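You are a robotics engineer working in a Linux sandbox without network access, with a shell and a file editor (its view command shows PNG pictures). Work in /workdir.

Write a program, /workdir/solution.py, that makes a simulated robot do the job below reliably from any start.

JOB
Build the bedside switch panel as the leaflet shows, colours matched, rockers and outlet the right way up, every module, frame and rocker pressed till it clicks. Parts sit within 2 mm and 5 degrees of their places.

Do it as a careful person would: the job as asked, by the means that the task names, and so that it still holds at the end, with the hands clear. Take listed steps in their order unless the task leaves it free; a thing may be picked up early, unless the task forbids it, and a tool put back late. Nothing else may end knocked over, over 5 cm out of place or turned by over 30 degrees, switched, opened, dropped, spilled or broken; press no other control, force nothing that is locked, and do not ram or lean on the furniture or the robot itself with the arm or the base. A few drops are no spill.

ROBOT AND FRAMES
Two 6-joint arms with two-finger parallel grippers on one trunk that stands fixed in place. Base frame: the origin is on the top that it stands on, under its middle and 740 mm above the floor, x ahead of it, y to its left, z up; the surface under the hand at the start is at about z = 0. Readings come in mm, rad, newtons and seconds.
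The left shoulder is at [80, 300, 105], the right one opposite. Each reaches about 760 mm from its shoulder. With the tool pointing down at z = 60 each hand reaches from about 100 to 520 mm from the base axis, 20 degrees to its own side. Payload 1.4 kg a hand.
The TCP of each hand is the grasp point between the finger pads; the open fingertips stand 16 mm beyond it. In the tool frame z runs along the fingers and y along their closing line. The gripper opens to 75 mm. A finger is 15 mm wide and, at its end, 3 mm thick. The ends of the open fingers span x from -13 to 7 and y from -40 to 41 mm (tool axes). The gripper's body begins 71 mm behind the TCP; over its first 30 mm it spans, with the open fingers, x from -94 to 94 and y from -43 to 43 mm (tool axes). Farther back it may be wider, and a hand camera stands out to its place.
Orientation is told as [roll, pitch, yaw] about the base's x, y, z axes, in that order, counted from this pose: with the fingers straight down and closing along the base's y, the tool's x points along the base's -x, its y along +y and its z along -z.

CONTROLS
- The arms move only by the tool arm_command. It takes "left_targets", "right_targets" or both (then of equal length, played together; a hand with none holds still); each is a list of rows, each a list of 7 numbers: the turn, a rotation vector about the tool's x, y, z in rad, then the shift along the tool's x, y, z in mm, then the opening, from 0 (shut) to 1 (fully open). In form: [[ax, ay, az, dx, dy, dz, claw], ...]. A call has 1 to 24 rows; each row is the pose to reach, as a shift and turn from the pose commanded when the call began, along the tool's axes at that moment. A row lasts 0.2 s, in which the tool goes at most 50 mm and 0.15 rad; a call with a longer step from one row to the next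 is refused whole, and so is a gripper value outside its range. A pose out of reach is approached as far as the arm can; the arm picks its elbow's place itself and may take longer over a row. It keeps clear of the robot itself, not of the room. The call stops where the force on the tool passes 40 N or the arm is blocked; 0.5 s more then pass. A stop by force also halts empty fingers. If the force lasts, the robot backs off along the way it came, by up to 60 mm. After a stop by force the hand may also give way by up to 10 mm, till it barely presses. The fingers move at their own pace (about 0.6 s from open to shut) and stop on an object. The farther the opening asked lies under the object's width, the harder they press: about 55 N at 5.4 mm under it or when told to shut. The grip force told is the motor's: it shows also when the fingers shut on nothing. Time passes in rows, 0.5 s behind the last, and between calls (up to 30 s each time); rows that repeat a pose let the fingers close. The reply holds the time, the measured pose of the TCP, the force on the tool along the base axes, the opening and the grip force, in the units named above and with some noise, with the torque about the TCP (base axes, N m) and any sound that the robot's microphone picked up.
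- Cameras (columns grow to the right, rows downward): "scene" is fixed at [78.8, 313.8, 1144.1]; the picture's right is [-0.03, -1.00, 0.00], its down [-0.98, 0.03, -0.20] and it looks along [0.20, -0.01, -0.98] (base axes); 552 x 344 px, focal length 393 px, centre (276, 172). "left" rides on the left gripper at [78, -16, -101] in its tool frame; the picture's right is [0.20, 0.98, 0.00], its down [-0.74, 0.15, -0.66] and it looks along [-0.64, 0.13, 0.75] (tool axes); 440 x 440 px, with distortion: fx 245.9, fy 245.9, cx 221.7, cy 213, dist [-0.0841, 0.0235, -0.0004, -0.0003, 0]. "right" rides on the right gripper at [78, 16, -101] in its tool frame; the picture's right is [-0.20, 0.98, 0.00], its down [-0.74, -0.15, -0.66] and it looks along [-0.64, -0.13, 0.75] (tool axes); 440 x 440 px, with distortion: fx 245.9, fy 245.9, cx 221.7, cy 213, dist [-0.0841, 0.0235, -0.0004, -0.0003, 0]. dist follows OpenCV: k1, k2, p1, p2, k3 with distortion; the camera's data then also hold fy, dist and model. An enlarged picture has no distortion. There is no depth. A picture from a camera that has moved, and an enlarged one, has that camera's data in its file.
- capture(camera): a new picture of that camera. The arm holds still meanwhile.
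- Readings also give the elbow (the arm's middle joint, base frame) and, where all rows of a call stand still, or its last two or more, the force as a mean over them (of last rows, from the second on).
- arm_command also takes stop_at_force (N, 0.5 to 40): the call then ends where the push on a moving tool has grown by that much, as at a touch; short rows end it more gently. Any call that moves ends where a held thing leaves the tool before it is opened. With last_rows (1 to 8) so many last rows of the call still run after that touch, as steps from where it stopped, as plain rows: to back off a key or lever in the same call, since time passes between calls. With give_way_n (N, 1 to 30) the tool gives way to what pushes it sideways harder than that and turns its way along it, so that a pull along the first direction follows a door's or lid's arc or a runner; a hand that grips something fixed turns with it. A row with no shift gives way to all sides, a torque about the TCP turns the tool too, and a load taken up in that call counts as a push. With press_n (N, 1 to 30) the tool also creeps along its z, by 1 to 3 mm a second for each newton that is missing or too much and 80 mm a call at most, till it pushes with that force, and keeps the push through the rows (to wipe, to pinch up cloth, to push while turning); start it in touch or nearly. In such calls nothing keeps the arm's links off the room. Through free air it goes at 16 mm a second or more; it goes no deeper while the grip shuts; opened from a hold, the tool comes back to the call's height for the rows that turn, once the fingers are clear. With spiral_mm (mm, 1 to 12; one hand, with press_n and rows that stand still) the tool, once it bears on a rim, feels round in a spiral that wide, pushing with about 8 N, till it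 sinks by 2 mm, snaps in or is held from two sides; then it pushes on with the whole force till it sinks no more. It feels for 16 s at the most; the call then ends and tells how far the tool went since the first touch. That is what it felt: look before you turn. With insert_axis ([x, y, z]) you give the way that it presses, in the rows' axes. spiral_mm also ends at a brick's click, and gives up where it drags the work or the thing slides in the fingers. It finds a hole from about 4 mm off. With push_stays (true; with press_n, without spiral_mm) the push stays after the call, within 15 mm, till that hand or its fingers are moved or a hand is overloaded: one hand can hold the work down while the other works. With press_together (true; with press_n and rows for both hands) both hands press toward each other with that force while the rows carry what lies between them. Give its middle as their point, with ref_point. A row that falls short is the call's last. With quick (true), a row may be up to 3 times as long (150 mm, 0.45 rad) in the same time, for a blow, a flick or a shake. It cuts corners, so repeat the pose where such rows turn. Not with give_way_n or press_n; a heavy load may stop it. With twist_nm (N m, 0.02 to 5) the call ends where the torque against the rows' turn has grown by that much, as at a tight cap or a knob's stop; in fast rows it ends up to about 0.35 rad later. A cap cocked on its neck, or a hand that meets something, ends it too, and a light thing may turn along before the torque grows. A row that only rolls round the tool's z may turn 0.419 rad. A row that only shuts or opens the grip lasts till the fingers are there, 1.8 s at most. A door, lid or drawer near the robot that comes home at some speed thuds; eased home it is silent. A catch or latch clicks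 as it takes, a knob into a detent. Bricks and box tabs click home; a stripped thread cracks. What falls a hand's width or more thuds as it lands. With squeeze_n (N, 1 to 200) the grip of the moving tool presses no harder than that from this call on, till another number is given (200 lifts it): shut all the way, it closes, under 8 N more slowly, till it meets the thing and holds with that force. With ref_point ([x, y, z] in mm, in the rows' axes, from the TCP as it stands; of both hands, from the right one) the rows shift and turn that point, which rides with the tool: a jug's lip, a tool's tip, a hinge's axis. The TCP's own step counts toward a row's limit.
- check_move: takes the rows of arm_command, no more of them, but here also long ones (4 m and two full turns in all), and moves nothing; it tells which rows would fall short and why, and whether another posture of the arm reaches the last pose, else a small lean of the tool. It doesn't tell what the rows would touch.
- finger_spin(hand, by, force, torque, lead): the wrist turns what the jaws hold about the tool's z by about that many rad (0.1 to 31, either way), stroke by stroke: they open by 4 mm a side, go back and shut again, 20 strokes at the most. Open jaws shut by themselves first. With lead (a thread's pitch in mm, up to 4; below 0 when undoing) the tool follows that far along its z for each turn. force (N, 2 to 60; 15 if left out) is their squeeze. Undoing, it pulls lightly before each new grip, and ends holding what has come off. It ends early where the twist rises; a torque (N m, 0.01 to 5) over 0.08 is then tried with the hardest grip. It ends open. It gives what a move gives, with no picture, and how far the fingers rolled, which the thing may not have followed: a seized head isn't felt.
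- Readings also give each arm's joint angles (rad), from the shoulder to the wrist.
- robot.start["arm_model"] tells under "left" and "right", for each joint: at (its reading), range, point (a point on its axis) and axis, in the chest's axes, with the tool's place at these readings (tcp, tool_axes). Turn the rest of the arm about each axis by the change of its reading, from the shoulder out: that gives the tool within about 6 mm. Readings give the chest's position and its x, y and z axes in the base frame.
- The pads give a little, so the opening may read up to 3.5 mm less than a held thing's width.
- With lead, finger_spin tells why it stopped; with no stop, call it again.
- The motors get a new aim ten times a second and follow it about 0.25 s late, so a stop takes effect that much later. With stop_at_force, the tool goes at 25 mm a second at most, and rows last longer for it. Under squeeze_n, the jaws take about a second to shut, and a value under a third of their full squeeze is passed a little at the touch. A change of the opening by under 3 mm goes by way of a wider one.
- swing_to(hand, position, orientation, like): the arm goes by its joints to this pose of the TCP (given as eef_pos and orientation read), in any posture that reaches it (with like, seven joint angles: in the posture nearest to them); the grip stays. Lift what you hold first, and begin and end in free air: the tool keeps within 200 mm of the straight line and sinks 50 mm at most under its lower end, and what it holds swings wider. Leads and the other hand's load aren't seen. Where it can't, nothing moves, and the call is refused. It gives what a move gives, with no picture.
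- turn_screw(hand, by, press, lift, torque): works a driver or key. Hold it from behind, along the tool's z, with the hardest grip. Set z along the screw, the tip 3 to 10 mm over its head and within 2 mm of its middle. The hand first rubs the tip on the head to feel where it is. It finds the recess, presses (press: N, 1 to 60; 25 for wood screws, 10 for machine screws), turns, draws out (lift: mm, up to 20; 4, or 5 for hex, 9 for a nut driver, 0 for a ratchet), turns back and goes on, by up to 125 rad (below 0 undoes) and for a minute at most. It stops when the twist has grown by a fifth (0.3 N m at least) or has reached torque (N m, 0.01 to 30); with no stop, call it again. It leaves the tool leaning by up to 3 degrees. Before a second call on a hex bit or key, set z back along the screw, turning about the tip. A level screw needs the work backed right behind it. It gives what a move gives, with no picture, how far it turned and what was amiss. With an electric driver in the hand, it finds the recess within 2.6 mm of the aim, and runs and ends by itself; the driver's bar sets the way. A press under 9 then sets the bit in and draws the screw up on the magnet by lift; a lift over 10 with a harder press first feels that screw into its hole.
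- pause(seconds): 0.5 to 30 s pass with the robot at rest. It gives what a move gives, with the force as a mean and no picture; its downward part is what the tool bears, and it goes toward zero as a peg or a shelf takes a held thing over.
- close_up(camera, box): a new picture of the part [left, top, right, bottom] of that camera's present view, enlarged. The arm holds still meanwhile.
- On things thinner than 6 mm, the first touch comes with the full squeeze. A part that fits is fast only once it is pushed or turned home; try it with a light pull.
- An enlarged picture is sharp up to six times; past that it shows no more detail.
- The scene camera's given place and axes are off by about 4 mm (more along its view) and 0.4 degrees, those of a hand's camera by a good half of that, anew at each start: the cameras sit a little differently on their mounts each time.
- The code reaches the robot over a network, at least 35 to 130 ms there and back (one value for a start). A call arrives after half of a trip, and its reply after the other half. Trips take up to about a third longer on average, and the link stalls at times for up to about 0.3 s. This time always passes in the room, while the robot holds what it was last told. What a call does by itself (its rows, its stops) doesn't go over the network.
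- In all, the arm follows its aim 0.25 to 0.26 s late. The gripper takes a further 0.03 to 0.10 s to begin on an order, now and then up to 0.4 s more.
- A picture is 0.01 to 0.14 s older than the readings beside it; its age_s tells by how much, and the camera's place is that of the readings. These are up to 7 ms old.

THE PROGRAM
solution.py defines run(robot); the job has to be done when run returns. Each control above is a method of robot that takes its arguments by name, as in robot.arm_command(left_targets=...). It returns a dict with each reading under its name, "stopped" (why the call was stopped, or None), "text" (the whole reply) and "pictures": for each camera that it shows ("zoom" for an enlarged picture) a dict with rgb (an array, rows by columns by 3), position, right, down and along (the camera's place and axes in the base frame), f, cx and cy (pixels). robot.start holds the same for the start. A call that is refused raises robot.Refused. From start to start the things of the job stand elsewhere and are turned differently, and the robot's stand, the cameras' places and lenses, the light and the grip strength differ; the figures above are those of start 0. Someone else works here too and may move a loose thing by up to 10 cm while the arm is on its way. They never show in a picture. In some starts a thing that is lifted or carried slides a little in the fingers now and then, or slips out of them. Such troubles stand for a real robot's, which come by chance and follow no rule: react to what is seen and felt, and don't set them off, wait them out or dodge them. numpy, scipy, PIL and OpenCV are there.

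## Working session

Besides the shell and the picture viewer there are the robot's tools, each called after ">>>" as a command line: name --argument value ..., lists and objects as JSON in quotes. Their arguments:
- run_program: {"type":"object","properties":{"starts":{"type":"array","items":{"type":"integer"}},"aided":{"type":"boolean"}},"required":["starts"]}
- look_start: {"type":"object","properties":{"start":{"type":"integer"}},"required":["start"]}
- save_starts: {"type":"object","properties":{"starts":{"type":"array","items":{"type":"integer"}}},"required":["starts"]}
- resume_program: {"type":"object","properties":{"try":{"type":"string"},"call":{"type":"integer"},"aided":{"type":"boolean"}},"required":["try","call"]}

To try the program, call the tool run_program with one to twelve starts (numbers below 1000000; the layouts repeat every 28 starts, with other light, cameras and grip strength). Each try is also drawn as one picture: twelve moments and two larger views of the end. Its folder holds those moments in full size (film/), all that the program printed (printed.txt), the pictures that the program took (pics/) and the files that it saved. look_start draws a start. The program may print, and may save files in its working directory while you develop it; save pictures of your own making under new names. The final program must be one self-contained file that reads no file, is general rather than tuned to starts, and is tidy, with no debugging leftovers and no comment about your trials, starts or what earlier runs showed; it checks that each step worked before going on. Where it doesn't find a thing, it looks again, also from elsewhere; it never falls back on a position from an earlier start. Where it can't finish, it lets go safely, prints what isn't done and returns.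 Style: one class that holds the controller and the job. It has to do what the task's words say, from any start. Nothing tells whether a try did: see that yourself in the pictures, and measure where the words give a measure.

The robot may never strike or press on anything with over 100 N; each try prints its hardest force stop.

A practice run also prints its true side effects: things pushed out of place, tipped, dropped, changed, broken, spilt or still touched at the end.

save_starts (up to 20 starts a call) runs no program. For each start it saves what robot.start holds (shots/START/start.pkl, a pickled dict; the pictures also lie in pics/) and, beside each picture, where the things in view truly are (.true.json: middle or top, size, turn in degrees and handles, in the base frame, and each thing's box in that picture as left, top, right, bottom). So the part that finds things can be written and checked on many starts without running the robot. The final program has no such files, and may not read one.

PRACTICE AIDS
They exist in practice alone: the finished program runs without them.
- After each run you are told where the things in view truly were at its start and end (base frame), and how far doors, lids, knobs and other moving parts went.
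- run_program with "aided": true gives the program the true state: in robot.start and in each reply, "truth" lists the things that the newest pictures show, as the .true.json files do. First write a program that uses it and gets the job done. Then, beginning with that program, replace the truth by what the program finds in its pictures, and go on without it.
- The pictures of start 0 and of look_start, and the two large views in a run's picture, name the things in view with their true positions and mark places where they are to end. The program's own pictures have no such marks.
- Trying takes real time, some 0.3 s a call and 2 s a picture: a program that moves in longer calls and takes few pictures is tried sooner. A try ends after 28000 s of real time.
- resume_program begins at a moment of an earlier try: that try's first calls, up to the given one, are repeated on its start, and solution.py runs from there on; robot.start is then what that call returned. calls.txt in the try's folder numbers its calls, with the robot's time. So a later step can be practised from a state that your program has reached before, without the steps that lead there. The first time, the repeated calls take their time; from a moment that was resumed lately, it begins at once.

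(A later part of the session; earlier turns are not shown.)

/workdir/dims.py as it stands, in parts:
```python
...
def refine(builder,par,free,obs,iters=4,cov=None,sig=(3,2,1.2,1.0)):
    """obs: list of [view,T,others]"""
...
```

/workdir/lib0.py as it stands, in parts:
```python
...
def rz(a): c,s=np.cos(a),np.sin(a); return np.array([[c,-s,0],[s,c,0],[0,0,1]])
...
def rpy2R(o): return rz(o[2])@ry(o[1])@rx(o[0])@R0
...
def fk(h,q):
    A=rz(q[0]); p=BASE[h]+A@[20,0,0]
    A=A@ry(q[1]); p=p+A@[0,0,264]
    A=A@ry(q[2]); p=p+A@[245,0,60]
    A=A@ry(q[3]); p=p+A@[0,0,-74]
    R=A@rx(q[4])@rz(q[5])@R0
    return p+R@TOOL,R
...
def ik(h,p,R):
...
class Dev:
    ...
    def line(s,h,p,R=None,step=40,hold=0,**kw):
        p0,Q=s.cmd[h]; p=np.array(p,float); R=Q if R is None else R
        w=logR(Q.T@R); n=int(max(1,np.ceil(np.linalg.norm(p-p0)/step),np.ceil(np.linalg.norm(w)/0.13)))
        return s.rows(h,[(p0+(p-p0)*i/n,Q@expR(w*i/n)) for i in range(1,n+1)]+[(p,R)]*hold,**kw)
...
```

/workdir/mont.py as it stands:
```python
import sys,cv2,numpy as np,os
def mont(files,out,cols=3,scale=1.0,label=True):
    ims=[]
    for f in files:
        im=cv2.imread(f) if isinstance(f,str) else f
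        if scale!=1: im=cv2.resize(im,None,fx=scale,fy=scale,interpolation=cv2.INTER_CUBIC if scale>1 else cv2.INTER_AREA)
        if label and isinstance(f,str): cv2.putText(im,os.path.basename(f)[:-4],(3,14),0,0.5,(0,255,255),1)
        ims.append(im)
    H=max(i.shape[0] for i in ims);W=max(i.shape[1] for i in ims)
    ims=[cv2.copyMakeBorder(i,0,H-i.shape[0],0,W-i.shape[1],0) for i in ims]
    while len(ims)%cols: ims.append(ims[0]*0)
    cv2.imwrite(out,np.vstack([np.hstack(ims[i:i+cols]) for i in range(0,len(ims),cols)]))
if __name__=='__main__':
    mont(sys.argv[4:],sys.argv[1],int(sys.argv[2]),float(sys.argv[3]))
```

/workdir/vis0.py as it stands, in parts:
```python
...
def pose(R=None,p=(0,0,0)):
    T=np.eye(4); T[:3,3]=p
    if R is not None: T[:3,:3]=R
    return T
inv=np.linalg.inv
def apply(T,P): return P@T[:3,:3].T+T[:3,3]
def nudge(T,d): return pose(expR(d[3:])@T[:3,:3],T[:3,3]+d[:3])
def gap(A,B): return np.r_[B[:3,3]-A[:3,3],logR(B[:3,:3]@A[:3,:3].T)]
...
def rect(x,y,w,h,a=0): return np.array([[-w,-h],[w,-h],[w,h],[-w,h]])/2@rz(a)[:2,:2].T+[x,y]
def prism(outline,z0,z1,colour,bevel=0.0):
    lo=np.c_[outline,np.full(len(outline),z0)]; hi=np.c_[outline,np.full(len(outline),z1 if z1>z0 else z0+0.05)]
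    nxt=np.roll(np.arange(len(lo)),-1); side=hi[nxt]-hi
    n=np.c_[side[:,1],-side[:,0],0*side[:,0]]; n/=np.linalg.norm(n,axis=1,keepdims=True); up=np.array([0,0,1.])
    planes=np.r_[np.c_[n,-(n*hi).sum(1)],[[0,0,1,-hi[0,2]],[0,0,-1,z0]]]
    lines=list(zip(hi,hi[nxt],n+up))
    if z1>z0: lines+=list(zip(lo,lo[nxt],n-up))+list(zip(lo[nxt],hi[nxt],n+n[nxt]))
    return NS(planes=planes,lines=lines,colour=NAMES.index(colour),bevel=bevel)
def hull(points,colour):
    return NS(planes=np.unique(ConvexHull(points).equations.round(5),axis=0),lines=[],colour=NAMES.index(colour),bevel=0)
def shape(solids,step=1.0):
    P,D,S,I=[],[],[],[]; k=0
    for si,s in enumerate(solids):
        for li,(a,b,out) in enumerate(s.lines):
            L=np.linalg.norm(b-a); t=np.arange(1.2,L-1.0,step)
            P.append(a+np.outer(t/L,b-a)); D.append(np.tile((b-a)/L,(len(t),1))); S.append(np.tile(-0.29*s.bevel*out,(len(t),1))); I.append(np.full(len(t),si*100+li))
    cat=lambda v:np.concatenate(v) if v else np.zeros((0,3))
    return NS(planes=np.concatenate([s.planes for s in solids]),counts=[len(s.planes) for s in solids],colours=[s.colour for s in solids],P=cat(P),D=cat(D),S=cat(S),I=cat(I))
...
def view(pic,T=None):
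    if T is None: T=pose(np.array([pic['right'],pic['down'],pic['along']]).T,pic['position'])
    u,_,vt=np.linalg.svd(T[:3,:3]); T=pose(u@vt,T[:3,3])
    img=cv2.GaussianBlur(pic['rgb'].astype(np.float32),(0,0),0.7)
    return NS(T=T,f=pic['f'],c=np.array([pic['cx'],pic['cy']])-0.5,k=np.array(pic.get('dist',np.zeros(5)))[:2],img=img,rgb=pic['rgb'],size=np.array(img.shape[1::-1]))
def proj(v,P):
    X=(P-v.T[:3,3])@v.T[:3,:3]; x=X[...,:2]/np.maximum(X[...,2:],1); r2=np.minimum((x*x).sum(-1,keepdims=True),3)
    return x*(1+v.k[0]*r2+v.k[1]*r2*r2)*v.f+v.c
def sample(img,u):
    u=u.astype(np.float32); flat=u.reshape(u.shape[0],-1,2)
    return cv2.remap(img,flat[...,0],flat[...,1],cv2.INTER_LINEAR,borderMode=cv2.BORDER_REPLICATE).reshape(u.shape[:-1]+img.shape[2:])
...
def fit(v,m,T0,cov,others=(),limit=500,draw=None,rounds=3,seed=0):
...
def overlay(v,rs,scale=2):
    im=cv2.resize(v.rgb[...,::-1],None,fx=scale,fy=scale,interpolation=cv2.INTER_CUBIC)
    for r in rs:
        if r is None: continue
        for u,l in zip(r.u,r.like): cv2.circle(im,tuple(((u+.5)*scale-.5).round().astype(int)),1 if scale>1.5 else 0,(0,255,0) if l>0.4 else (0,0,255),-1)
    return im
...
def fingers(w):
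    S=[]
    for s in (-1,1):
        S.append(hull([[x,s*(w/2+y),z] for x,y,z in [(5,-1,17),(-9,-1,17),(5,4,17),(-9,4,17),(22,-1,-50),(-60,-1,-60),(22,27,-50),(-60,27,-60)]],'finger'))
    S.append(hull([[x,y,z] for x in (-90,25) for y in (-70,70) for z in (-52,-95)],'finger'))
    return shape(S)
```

View /workdir/v/a.png

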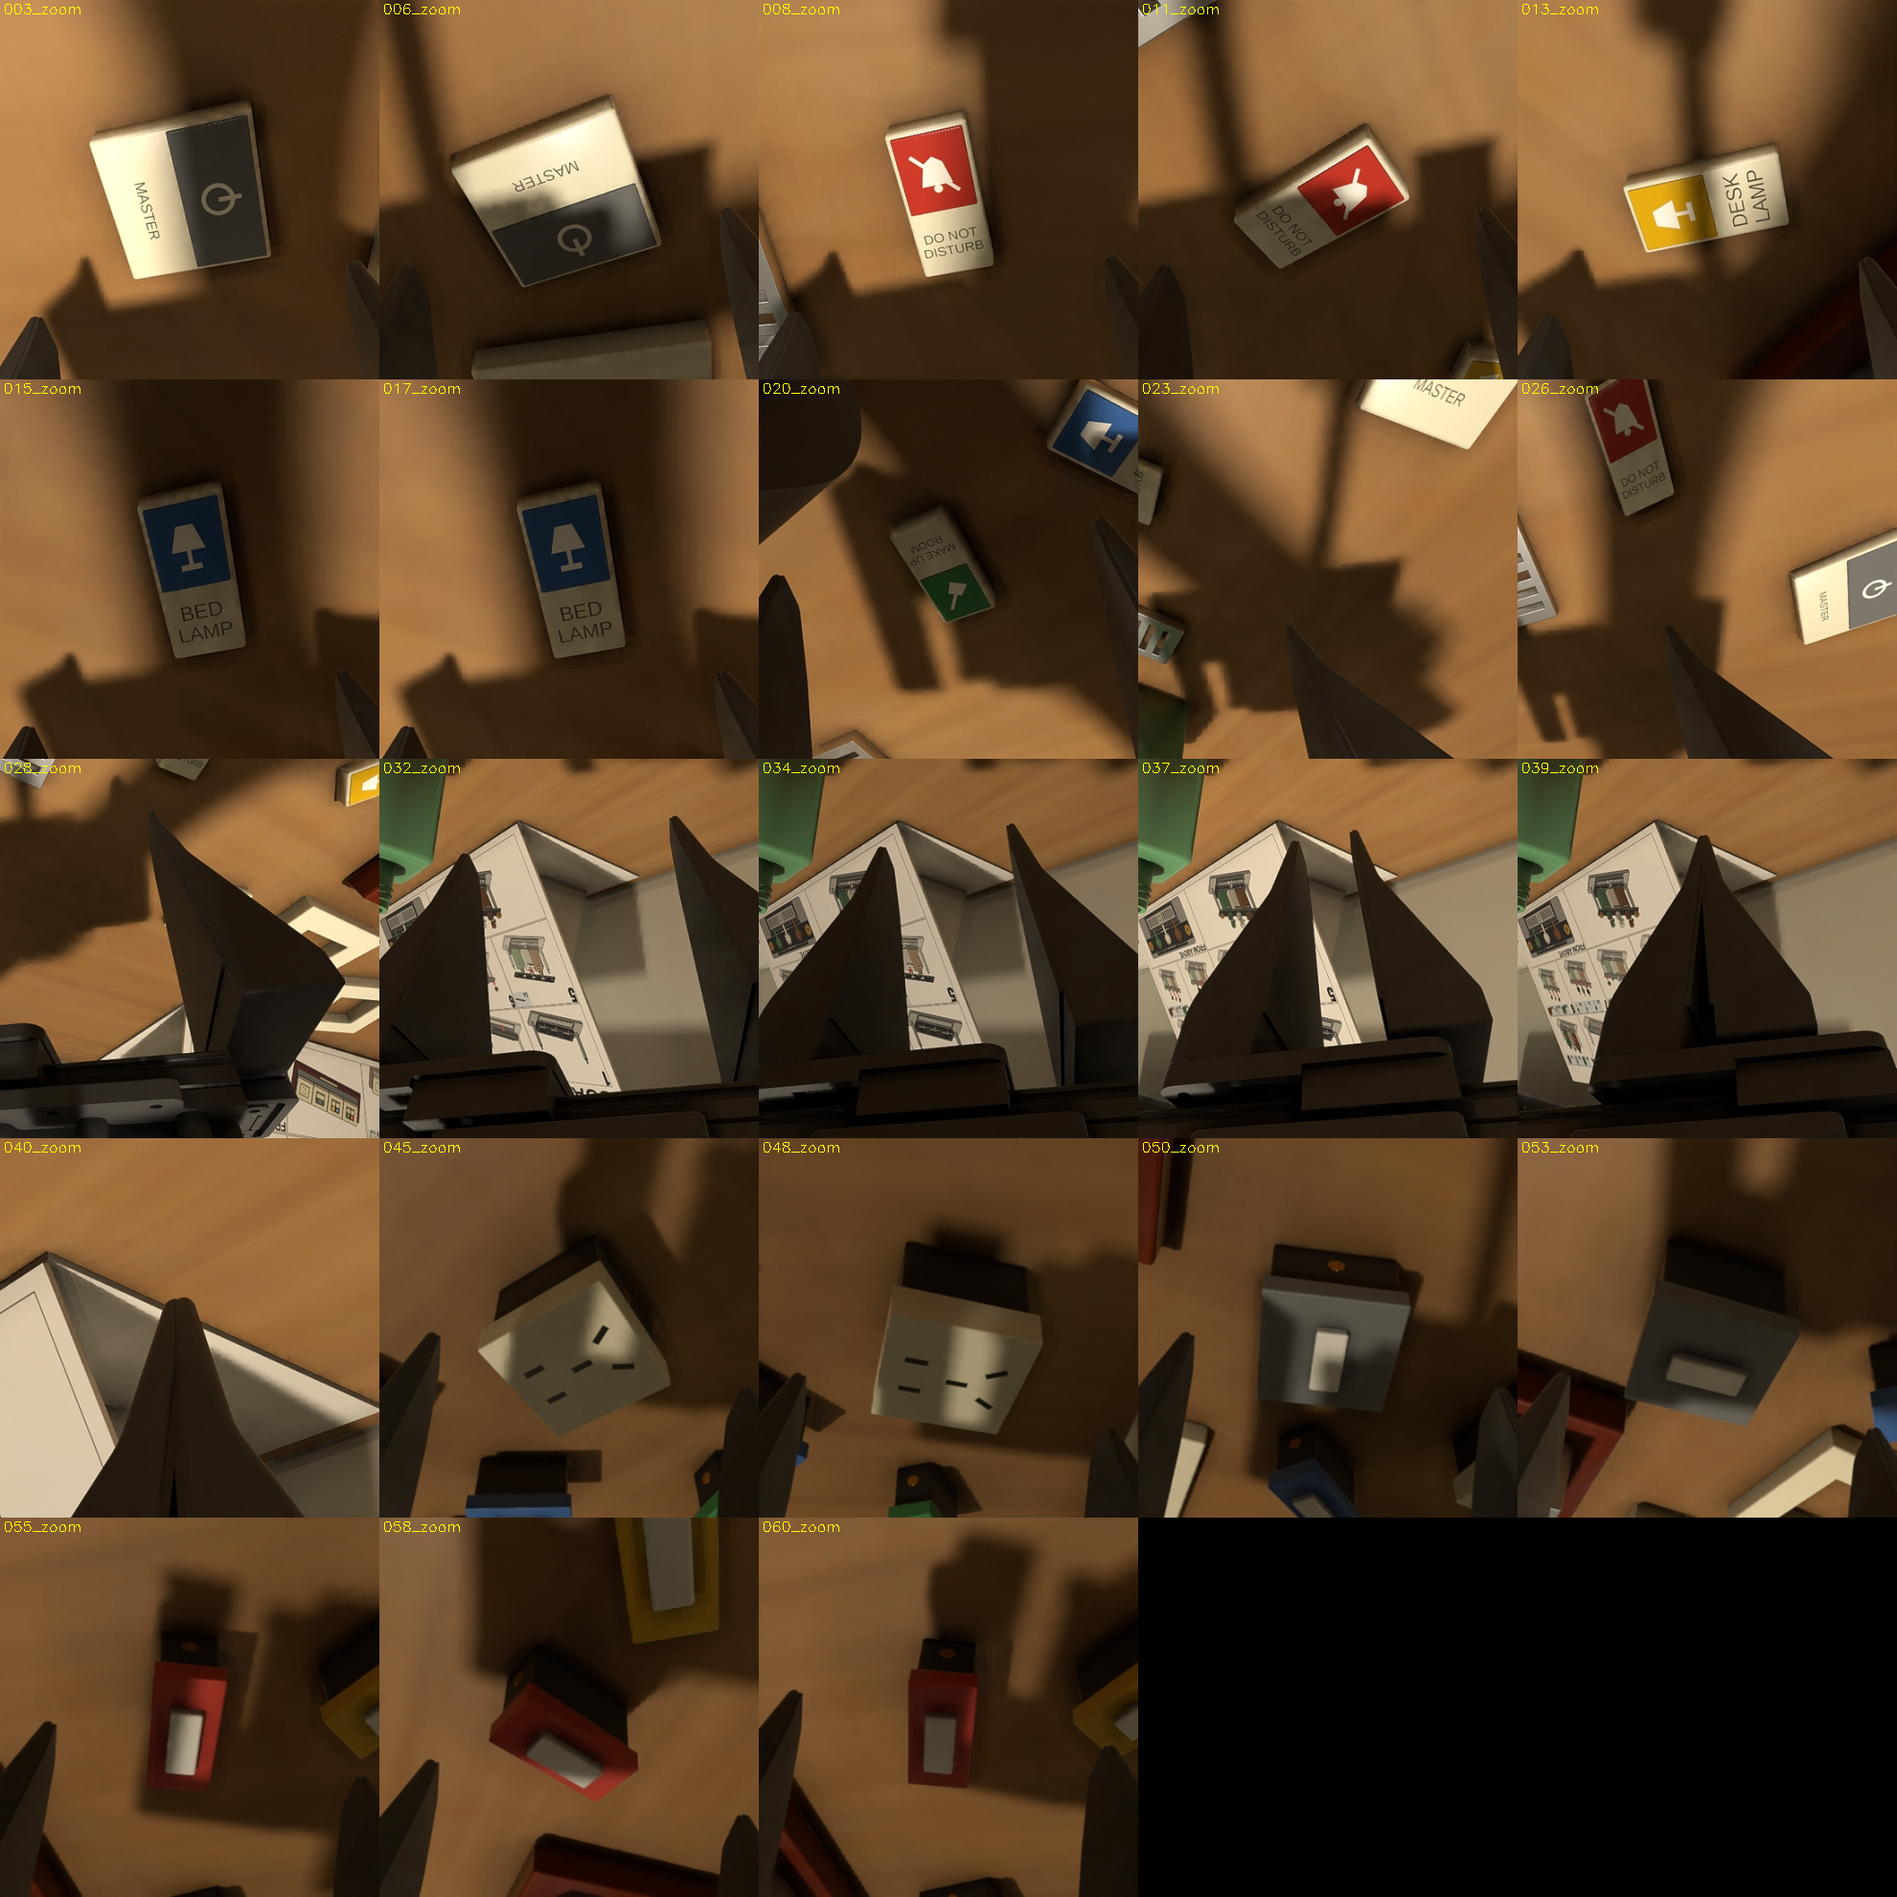

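```bash
cd /workdir
cat > a5.py <<'E'
from dims import *
from mont import mont
OFF={'left':np.radians([-1.23,.425,-.094,-.344,2.763,-3.151]),'right':np.radians([1.103,.618,.552,-.999,-2.114,-.168])}
MO={'left':np.array([.18,-2.28,-1.83,-.0015,.01,.001]),'right':np.array([.16,1.6,-.2,-.002,-.004,0])}
def calview(l):
    h=l['cam']; v=view(l['pic']); Tt=pose(rpy2R(l['r'][h+'_orientation']),l['r'][h+'_eef_pos'])
    p,R=fk(h,ik(h,Tt[:3,3],Tt[:3,:3])+OFF[h]); T=pose(R,p); v.T=T@nudge(inv(Tt)@v.T,MO[h])
    return v,[(fingers(l['r'][h+'_gripper_width']),T)]
def module(c,fw,fl,bw,bl,zb,zf,nw,nl,bv):
    return [prism(rect(0,0,bw,bl),0,zb,'black'),prism(rect(0,0,fw,fl),zb,zf,c,bv),prism(rect(0,0,nw,nl),zf,36,'white',bv)]
def outlet(fw,fl,bw,bl,zb,ax,ay,my,sx,sy,sa,sw,sl,bv):
    return [prism(rect(0,0,bw,bl),0,zb,'black'),prism(rect(0,0,fw,fl),zb,37,'cream',bv)]+[prism(rect(x,y,sw,sl,a),37,37,'black') for x,y,a in((ax,ay,0),(-ax,ay,0),(0,my,0),(sx,sy,sa/10),(-sx,sy,-sa/10))]
def rocker(c,w,l,pw,y0,y1,bv,z0):
    return [prism(rect(0,0,w,l),z0,10,'cream',bv),prism(rect(0,(y0+y1)/2,pw,y1-y0),10,10,c)]
def frame(o,i,bv):
    O=rect(0,0,o,o);I=rect(0,0,i,i)
    return [prism(np.array([O[k],O[(k+1)%4],I[(k+1)%4],I[k]]),0,12,'cream',bv) for k in range(4)]
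if __name__=='__main__':
  T={}
  for t in json.load(open('shots/27/pics/000_scene.true.json'))['things'] if (json:=__import__('json')) else 0: T.setdefault(t['name'],[]).append(pose(rz(np.radians(t['yaw'])),[*t['centre'][:2],0]))
  pics=[l for r in ('005','007') for l in pickle.load(open(f'runs/{r}_start27/log.pkl','rb')) if l['kind']=='pic' and 'dist' not in l['pic']]
  out=[]
  jobs=[('grey switch module',lambda **k:module('grey',**k),dict(fw=45,fl=45,bw=41.5,bl=40,zb=27,zf=33,nw=10,nl=24,bv=.6),'fl'),
   ('red switch module',lambda **k:module('red',**k),dict(fw=22,fl=45,bw=19,bl=40,zb=27,zf=33,nw=10,nl=24,bv=.6),'fl'),
   ('outlet module',outlet,dict(fw=45,fl=45,bw=41.5,bl=40,zb=27,ax=6.3,ay=11,my=-2,sx=7,sy=-13,sa=5.2,sw=2,sl=7,bv=.6),'fl'),
   ('master rocker',lambda **k:rocker('grey',**k),dict(w=45,l=44,pw=43,y0=0,y1=21,bv=.6,z0=0),'l'),
   ('do-not-disturb rocker',lambda **k:rocker('red',**k),dict(w=22,l=44,pw=20,y0=0,y1=21,bv=.6,z0=0),'l'),
   ('cover frame',frame,dict(o=84,i=46,bv=1),'o')]
  for name,b,par,fixed in jobs:
    m=shape(b(**par)); obs=[]
    for l in pics:
      v,oth=calview(l)
      for X in T[name]:
        u=proj(v,X[:3,3]+[0,0,15]); d=np.linalg.norm(X[:3,3]-v.T[:3,3])
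        if (u<90).any() or (u>350).any() or v.f/d<2: continue
        r=fit(v,m,X,np.diag([2,2,2,.01,.01,.02])**2,oth,rounds=3)
        if r and r.score>0.25: obs.append([v,r.T,oth])
    print(name,len(obs))
    refine(b,par,[k for k in par if k not in (fixed,'bv')],obs,5,np.diag([1,1,1,.004,.004,.01])**2,sig=(5,4,2.5,1.5,1.2))
    m=shape(b(**par))
    for v,X,oth in obs[:3]: out.append(overlay(v,[fit(v,m,X,np.diag([.3,.3,.3,.004,.004,.004])**2,oth,rounds=1,limit=250)],1))
  mont(out,'v/a.png',4,1)
E
export OMP_NUM_THREADS=1; time python3 a5.py | grep -v "^score" -B1 | grep -v '^--'
```

```text
grey switch module 3
score 0.551 {'fw': 45.34, 'bw': 41.24, 'bl': 39.48, 'zb': 24.13, 'zf': 32.28, 'nw': 10.24, 'nl': 24.36}
sd {'fw': 0.06, 'bw': 0.09, 'bl': 0.1, 'zb': 0.07, 'zf': 0.06, 'nw': 0.05, 'nl': 0.08}
red switch module 3
score 0.596 {'fw': 22.13, 'bw': 17.76, 'bl': 39.17, 'zb': 23.99, 'zf': 32.44, 'nw': 10.59, 'nl': 24.38}
sd {'fw': 0.05, 'bw': 0.07, 'bl': 0.14, 'zb': 0.08, 'zf': 0.06, 'nw': 0.05, 'nl': 0.09}
outlet module 3
score 0.654 {'fw': 44.93, 'bw': 40.04, 'bl': 39.4, 'zb': 24.61, 'ax': 6.37, 'ay': 11.02, 'my': -1.99, 'sx': 6.92, 'sy': -13.03, 'sa': 5.25, 'sw': 1.95, 'sl': 7.0}
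sd {'fw': 0.05, 'bw': 0.1, 'bl': 0.08, 'zb': 0.07, 'ax': 0.04, 'ay': 1.0, 'my': 1.0, 'sx': 0.5, 'sy': 0.87, 'sa': 0.24, 'sw': 0.05, 'sl': 1.0}
master rocker 2
score 0.573 {'w': 42.96, 'pw': 40.77, 'y0': -0.89, 'y1': 20.62, 'z0': 0.67}
sd {'w': 0.08, 'pw': 0.1, 'y0': 0.04, 'y1': 0.04, 'z0': 0.11}
do-not-disturb rocker 2
score 0.621 {'w': 22.31, 'pw': 19.29, 'y0': -0.37, 'y1': 21.86, 'z0': -0.32}
sd {'w': 0.06, 'pw': 0.08, 'y0': 0.06, 'y1': 0.05, 'z0': 0.14}
cover frame 2
score 0.513 {'i': 45.68}
sd {'i': 0.06}
real	0m10.566s
user	0m10.139s
sys	0m0.337s
```

View /workdir/v/a.png

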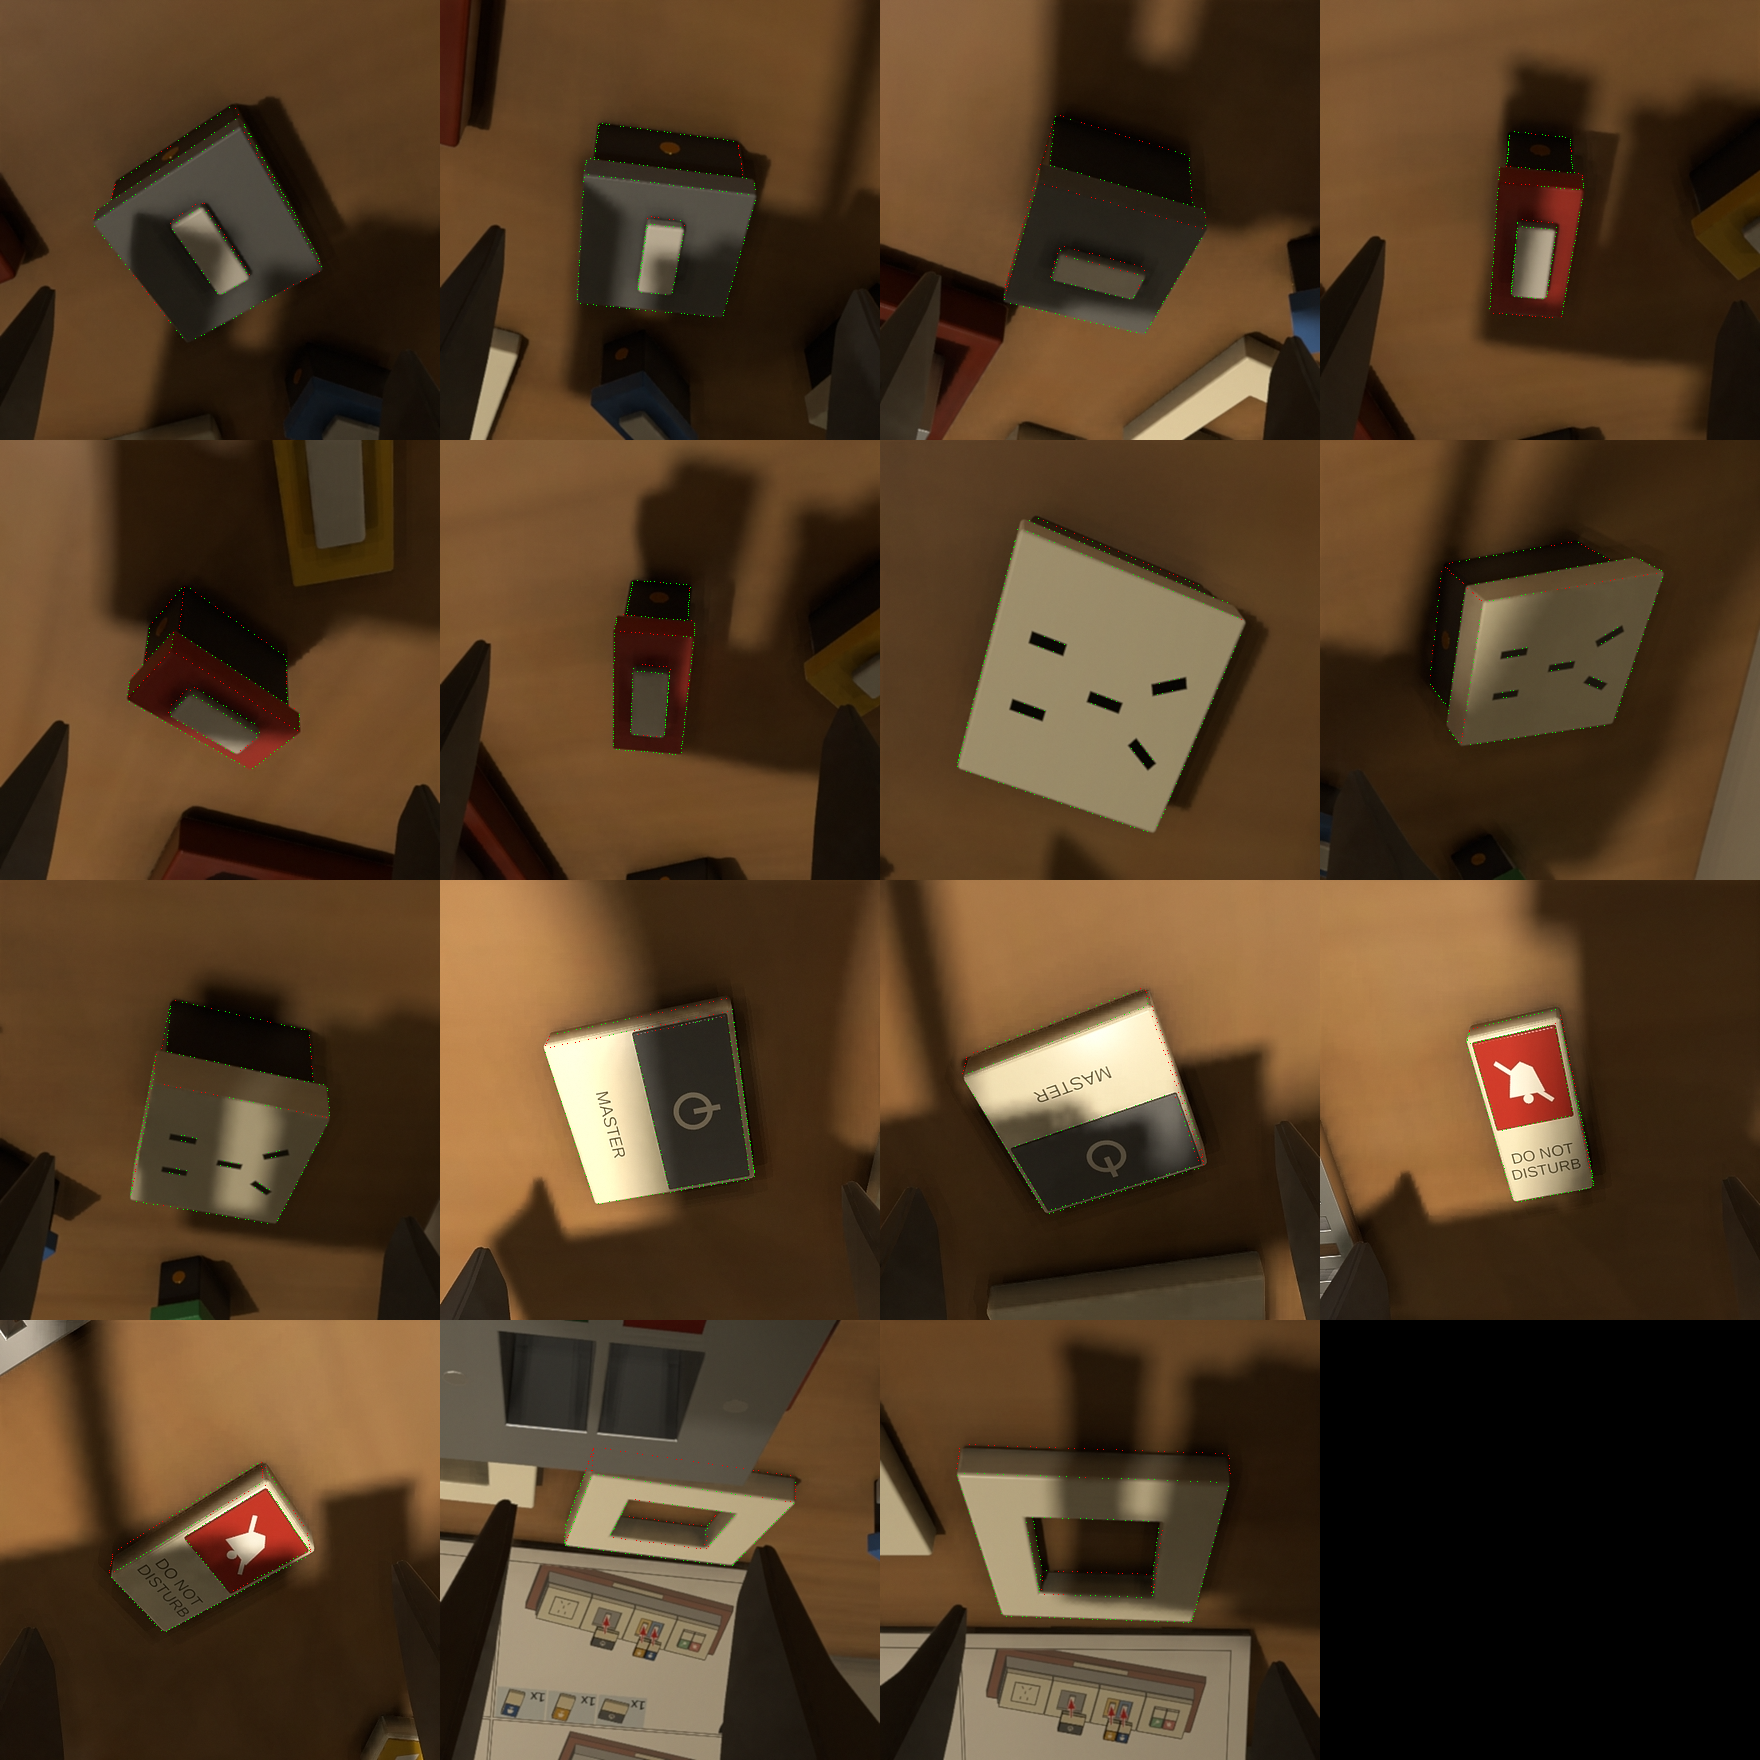

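```bash
cd /workdir
cat > a6.py <<'E'
from a5 import *
pics=[l for l in pickle.load(open('runs/007_start27/log.pkl','rb')) if l['kind']=='pic' and l['tag']=='fingers']
out=[]
for l,s in ((pics[0],-1),(pics[1],-1),(pics[0],1),(pics[1],1)):
    v,oth=calview(l); T=oth[0][1]; w=l['r']['right_gripper_width']
    X,Z=np.meshgrid(np.arange(-50,30,1/6),np.arange(-60,25,1/6))
    P=apply(T,np.stack([X,0*X+s*w/2,Z],-1)); im=sample(v.rgb,proj(v,P))[...,::-1]
    im=(255*(im/255)**.5).astype(np.uint8).copy()
    for x in range(-50,30,10): cv2.line(im,((x+50)*6,0),((x+50)*6,510),(0,200,0) if x==0 else (120,120,120)); cv2.putText(im,str(x),((x+50)*6+2,12),0,.4,(0,255,255))
    for z in range(-60,25,10): cv2.line(im,(0,(z+60)*6),(480,(z+60)*6),(0,200,0) if z==0 else (120,120,120)); cv2.putText(im,str(z),(2,(z+60)*6+12),0,.4,(0,255,255))
    out.append(im); print(w)
mont(out,'v/a.png',4,1)
E
python3 a6.py
```

```text
75.1
44.8
75.1
44.8
```

View /workdir/v/a.png

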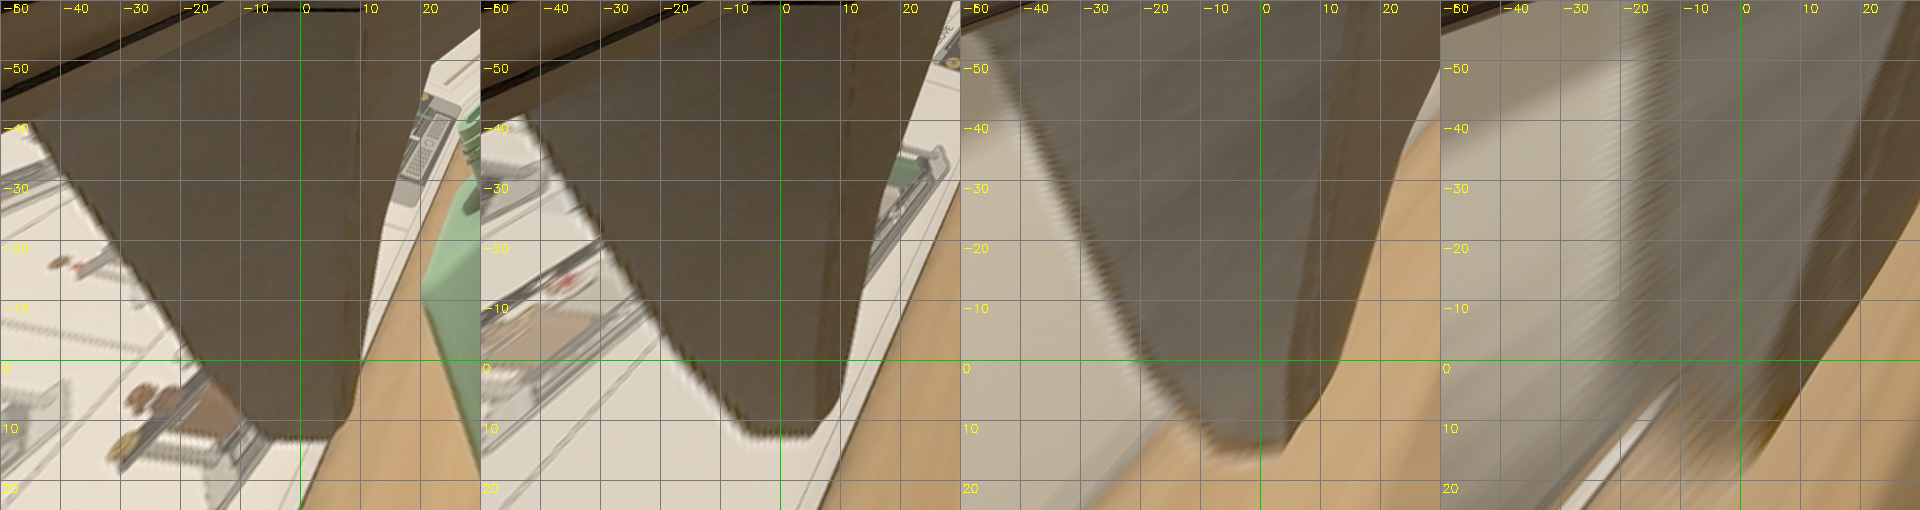

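```bash
cd /workdir; cat > a7.py <<'E'
from a5 import *
import dims
def fing(w,a0,b0,t0,c0,a1,b1,t1,c1,z1,a2,b2,t2,c2,z2,a3,b3,t3,c3,z3,z0):
    secs=[(z0,a0,b0,t0,c0),(z1,a1,b1,t1,c1),(z2,a2,b2,t2,c2),(z3,a3,b3,t3,c3)]; S=[]
    for s in (-1,1):
        rings=[np.array([[a,s*w/2,z],[b,s*w/2,z],[c,s*(w/2+t),z],[a,s*(w/2+t),z]]) for z,a,b,t,c in secs]
        for k,(u,v) in enumerate(zip(rings,rings[1:])):
            so=hull(np.r_[u,v],'finger'); so.lines=[(u[i],v[i],np.zeros(3)) for i in range(3)]
            if k==0: so.lines+=[(u[0],u[1],np.zeros(3)),(u[1],u[2],np.zeros(3))]
            S.append(so)
    return S
par=dict(a0=-7,b0=3.5,t0=2.3,c0=3.5,a1=-12.5,b1=6,t1=3.5,c1=6,z1=8,a2=-20,b2=7,t2=5.5,c2=7,z2=-3,a3=-45,b3=10,t3=22,c3=10,z3=-40,z0=16)
if __name__=='__main__':
  pics=[l for l in pickle.load(open('runs/007_start27/log.pkl','rb')) if l['kind']=='pic' and l['tag']=='fingers']
  out=[]
  for l in pics:
    v,oth=calview(l); T=oth[0][1]; w=l['r']['right_gripper_width']
    m=shape(fing(w,**par)); r=fit(v,m,T,np.diag([2,2,2,.002,.002,.002])**2,[],rounds=3,limit=300)
    print(w,r.score,gap(np.eye(4),inv(T)@r.T)); v.rgb=(255*(v.rgb/255)**.5).astype(np.uint8); out.append(overlay(v,[r],1.45))
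  mont(out,'v/a.png',3,1)
E
python3 a7.py
```

```text
75.1 0.29728963425511734 [-0.33   0.117 -0.882  0.002  0.    -0.001]
44.8 0.2852626795222213 [ 0.234  0.292 -3.12   0.001 -0.     0.001]
19.4 0.20948758808900322 [-1.069 -0.195 -0.869 -0.001 -0.001  0.002]
0.0 0.137329032621548 [-4.781 -0.487 -4.651 -0.     0.     0.   ]
0.0 0.056590492723163494 [1.726 3.001 1.607 0.    0.    0.   ]
```

View /workdir/v/a.png

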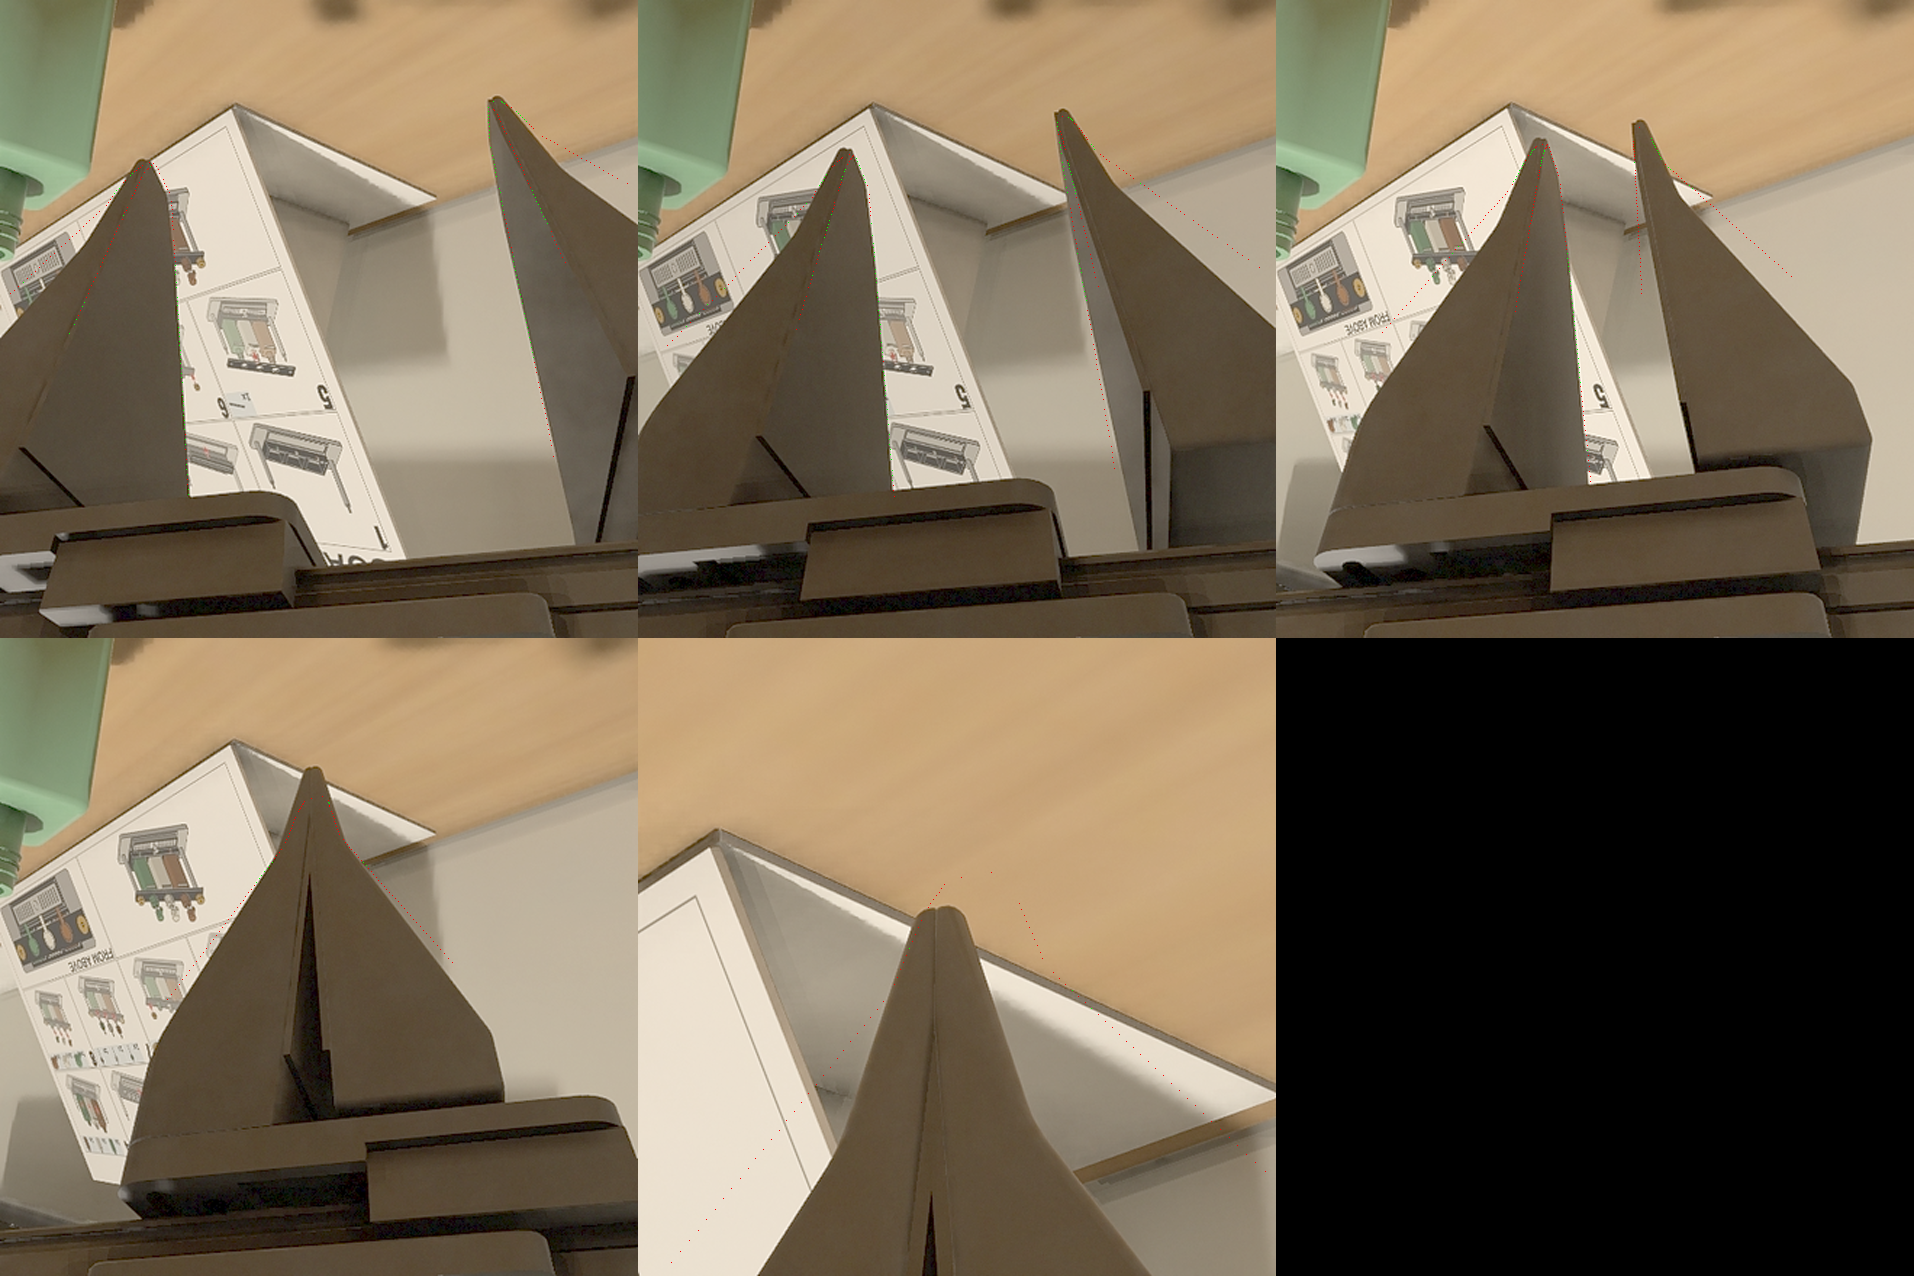

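```bash
cd /workdir; cat > a8.py <<'E'
from a5 import *
from scipy.optimize import least_squares
pics=[l for l in pickle.load(open('runs/007_start27/log.pkl','rb')) if l['kind']=='pic' and l['tag']=='fingers']
off=[(0,0),(638,0),(1276,0),(0,638)]
M={'tip':[(0,-1,143,160),(0,1,494,97),(1,-1,845,149),(1,1,1062,110),(2,-1,1540,139),(2,1,1638,121),(3,-1,310,767),(3,1,319,767)],
'far':[(0,-1,167,196),(1,-1,865,187),(2,-1,1557,175)],
'kink':[(0,-1,88,243),(0,1,568,178),(1,-1,787,233),(1,1,1120,187),(2,-1,1492,228),(2,1,1686,200),(3,-1,275,858),(3,1,348,846)],
'shoulder':[(2,-1,1384,401),(2,1,1854,386),(3,-1,166,1031),(3,1,493,1031),(1,-1,657,406)],
'pad':[(0,-1,22,448),(0,1,633,377),(1,-1,759,436),(1,1,1146,392),(2,-1,1485,426),(2,1,1684,402),(3,-1,287,1055),(3,1,328,1050)]}
V=[calview(l) for l in pics]
def res(x):
    o=[]
    for k,(n,obs) in enumerate(M.items()):
        for i,s,a,b in obs:
            v,oth=V[i]; w=pics[i]['r']['right_gripper_width']; P=x[3*k:3*k+3]*[1,s,1]+[0,s*w/2+x[-1],0]
            o+=list(proj(v,apply(oth[0][1],P))-((np.array([a,b])-off[i]+.5)/1.45-.5))
    return o
s=least_squares(res,np.r_[3,1,16,-7,0,16,7,5,-3,10,20,-40,10,2,-40,0.]); print(s.x[:-1].reshape(-1,3),s.x[-1],np.std(s.fun))
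v,oth=V[0];T=oth[0][1]
print('cam in tool',(inv(T)@v.T)[:3,3])
E
python3 a8.py
```

```text
[[  6.313   0.895  11.382]
 [ -6.045   0.726  13.622]
 [  6.007   7.37  -15.384]
 [ -2.269  25.685 -46.982]
 [  7.206   2.989 -56.597]] 0.5463952541734127 4.613890380285648
cam in tool [  77.26    17.052 -100.372]
```

```bash
cd /workdir; cat >> a8.py <<'E'
r=s.fun.reshape(-1,2);k=0
for n,obs in M.items():
    print(n,r[k:k+len(obs)].round(1).tolist());k+=len(obs)
for n in list(M):
  full=M[n]
  for sg in (-1,1):
    ob=[o for o in full if o[1]==sg]
    if len(ob)<2: continue
    def rr(x):
        o=[]
        for i,s_,a,b in ob:
            v,oth=V[i]; w=pics[i]['r']['right_gripper_width']
            o+=list(proj(v,apply(oth[0][1],x+[0,s_*w/2,0]))-((np.array([a,b])-off[i]+.5)/1.45-.5))
        return o
    t=least_squares(rr,np.zeros(3)); print(n,sg,t.x,np.std(t.fun).round(2))
E
python3 a8.py
```

```text
[[  6.313   0.895  11.382]
 [ -6.045   0.726  13.622]
 [  6.007   7.37  -15.384]
 [ -2.269  25.685 -46.982]
 [  7.206   2.989 -56.597]] 0.5463952541734127 4.613890380285648
cam in tool [  77.26    17.052 -100.372]
tip [[0.2, 0.1], [2.5, -0.0], [1.3, -0.6], [-0.4, -0.1], [0.7, -0.7], [0.4, -0.2], [-0.6, 1.0], [-1.2, -0.0]]
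far [[-0.3, 0.1], [0.6, -1.1], [-0.3, 1.0]]
kink [[-4.4, 4.9], [1.2, -4.2], [5.4, 3.2], [-1.3, -0.7], [3.8, -0.5], [-2.4, -1.6], [-1.7, -0.3], [3.2, -0.8]]
shoulder [[-3.7, 10.9], [-9.9, -17.0], [-3.8, 12.5], [2.0, -15.5], [7.3, 13.8]]
pad [[-1.1, -0.1], [2.1, -0.6], [1.8, -0.3], [0.3, -0.8], [2.5, -0.7], [-2.5, 0.6], [-1.7, 0.8], [1.3, 0.6]]
tip -1 [ 6.909 -0.189 10.459] 0.64
tip 1 [ 4.591  1.394 14.087] 0.52
far -1 [-6.045 -0.179 13.622] 0.68
kink -1 [  4.465  -8.076 -12.728] 3.12
kink 1 [  5.811   7.782 -15.857] 1.83
shoulder -1 [  8.299 -18.97  -51.153] 2.03
shoulder 1 [ 11.334  23.685 -59.316] 1.02
pad -1 [  7.273  -2.488 -56.642] 1.32
pad 1 [  6.505   3.526 -56.163] 1.18
```

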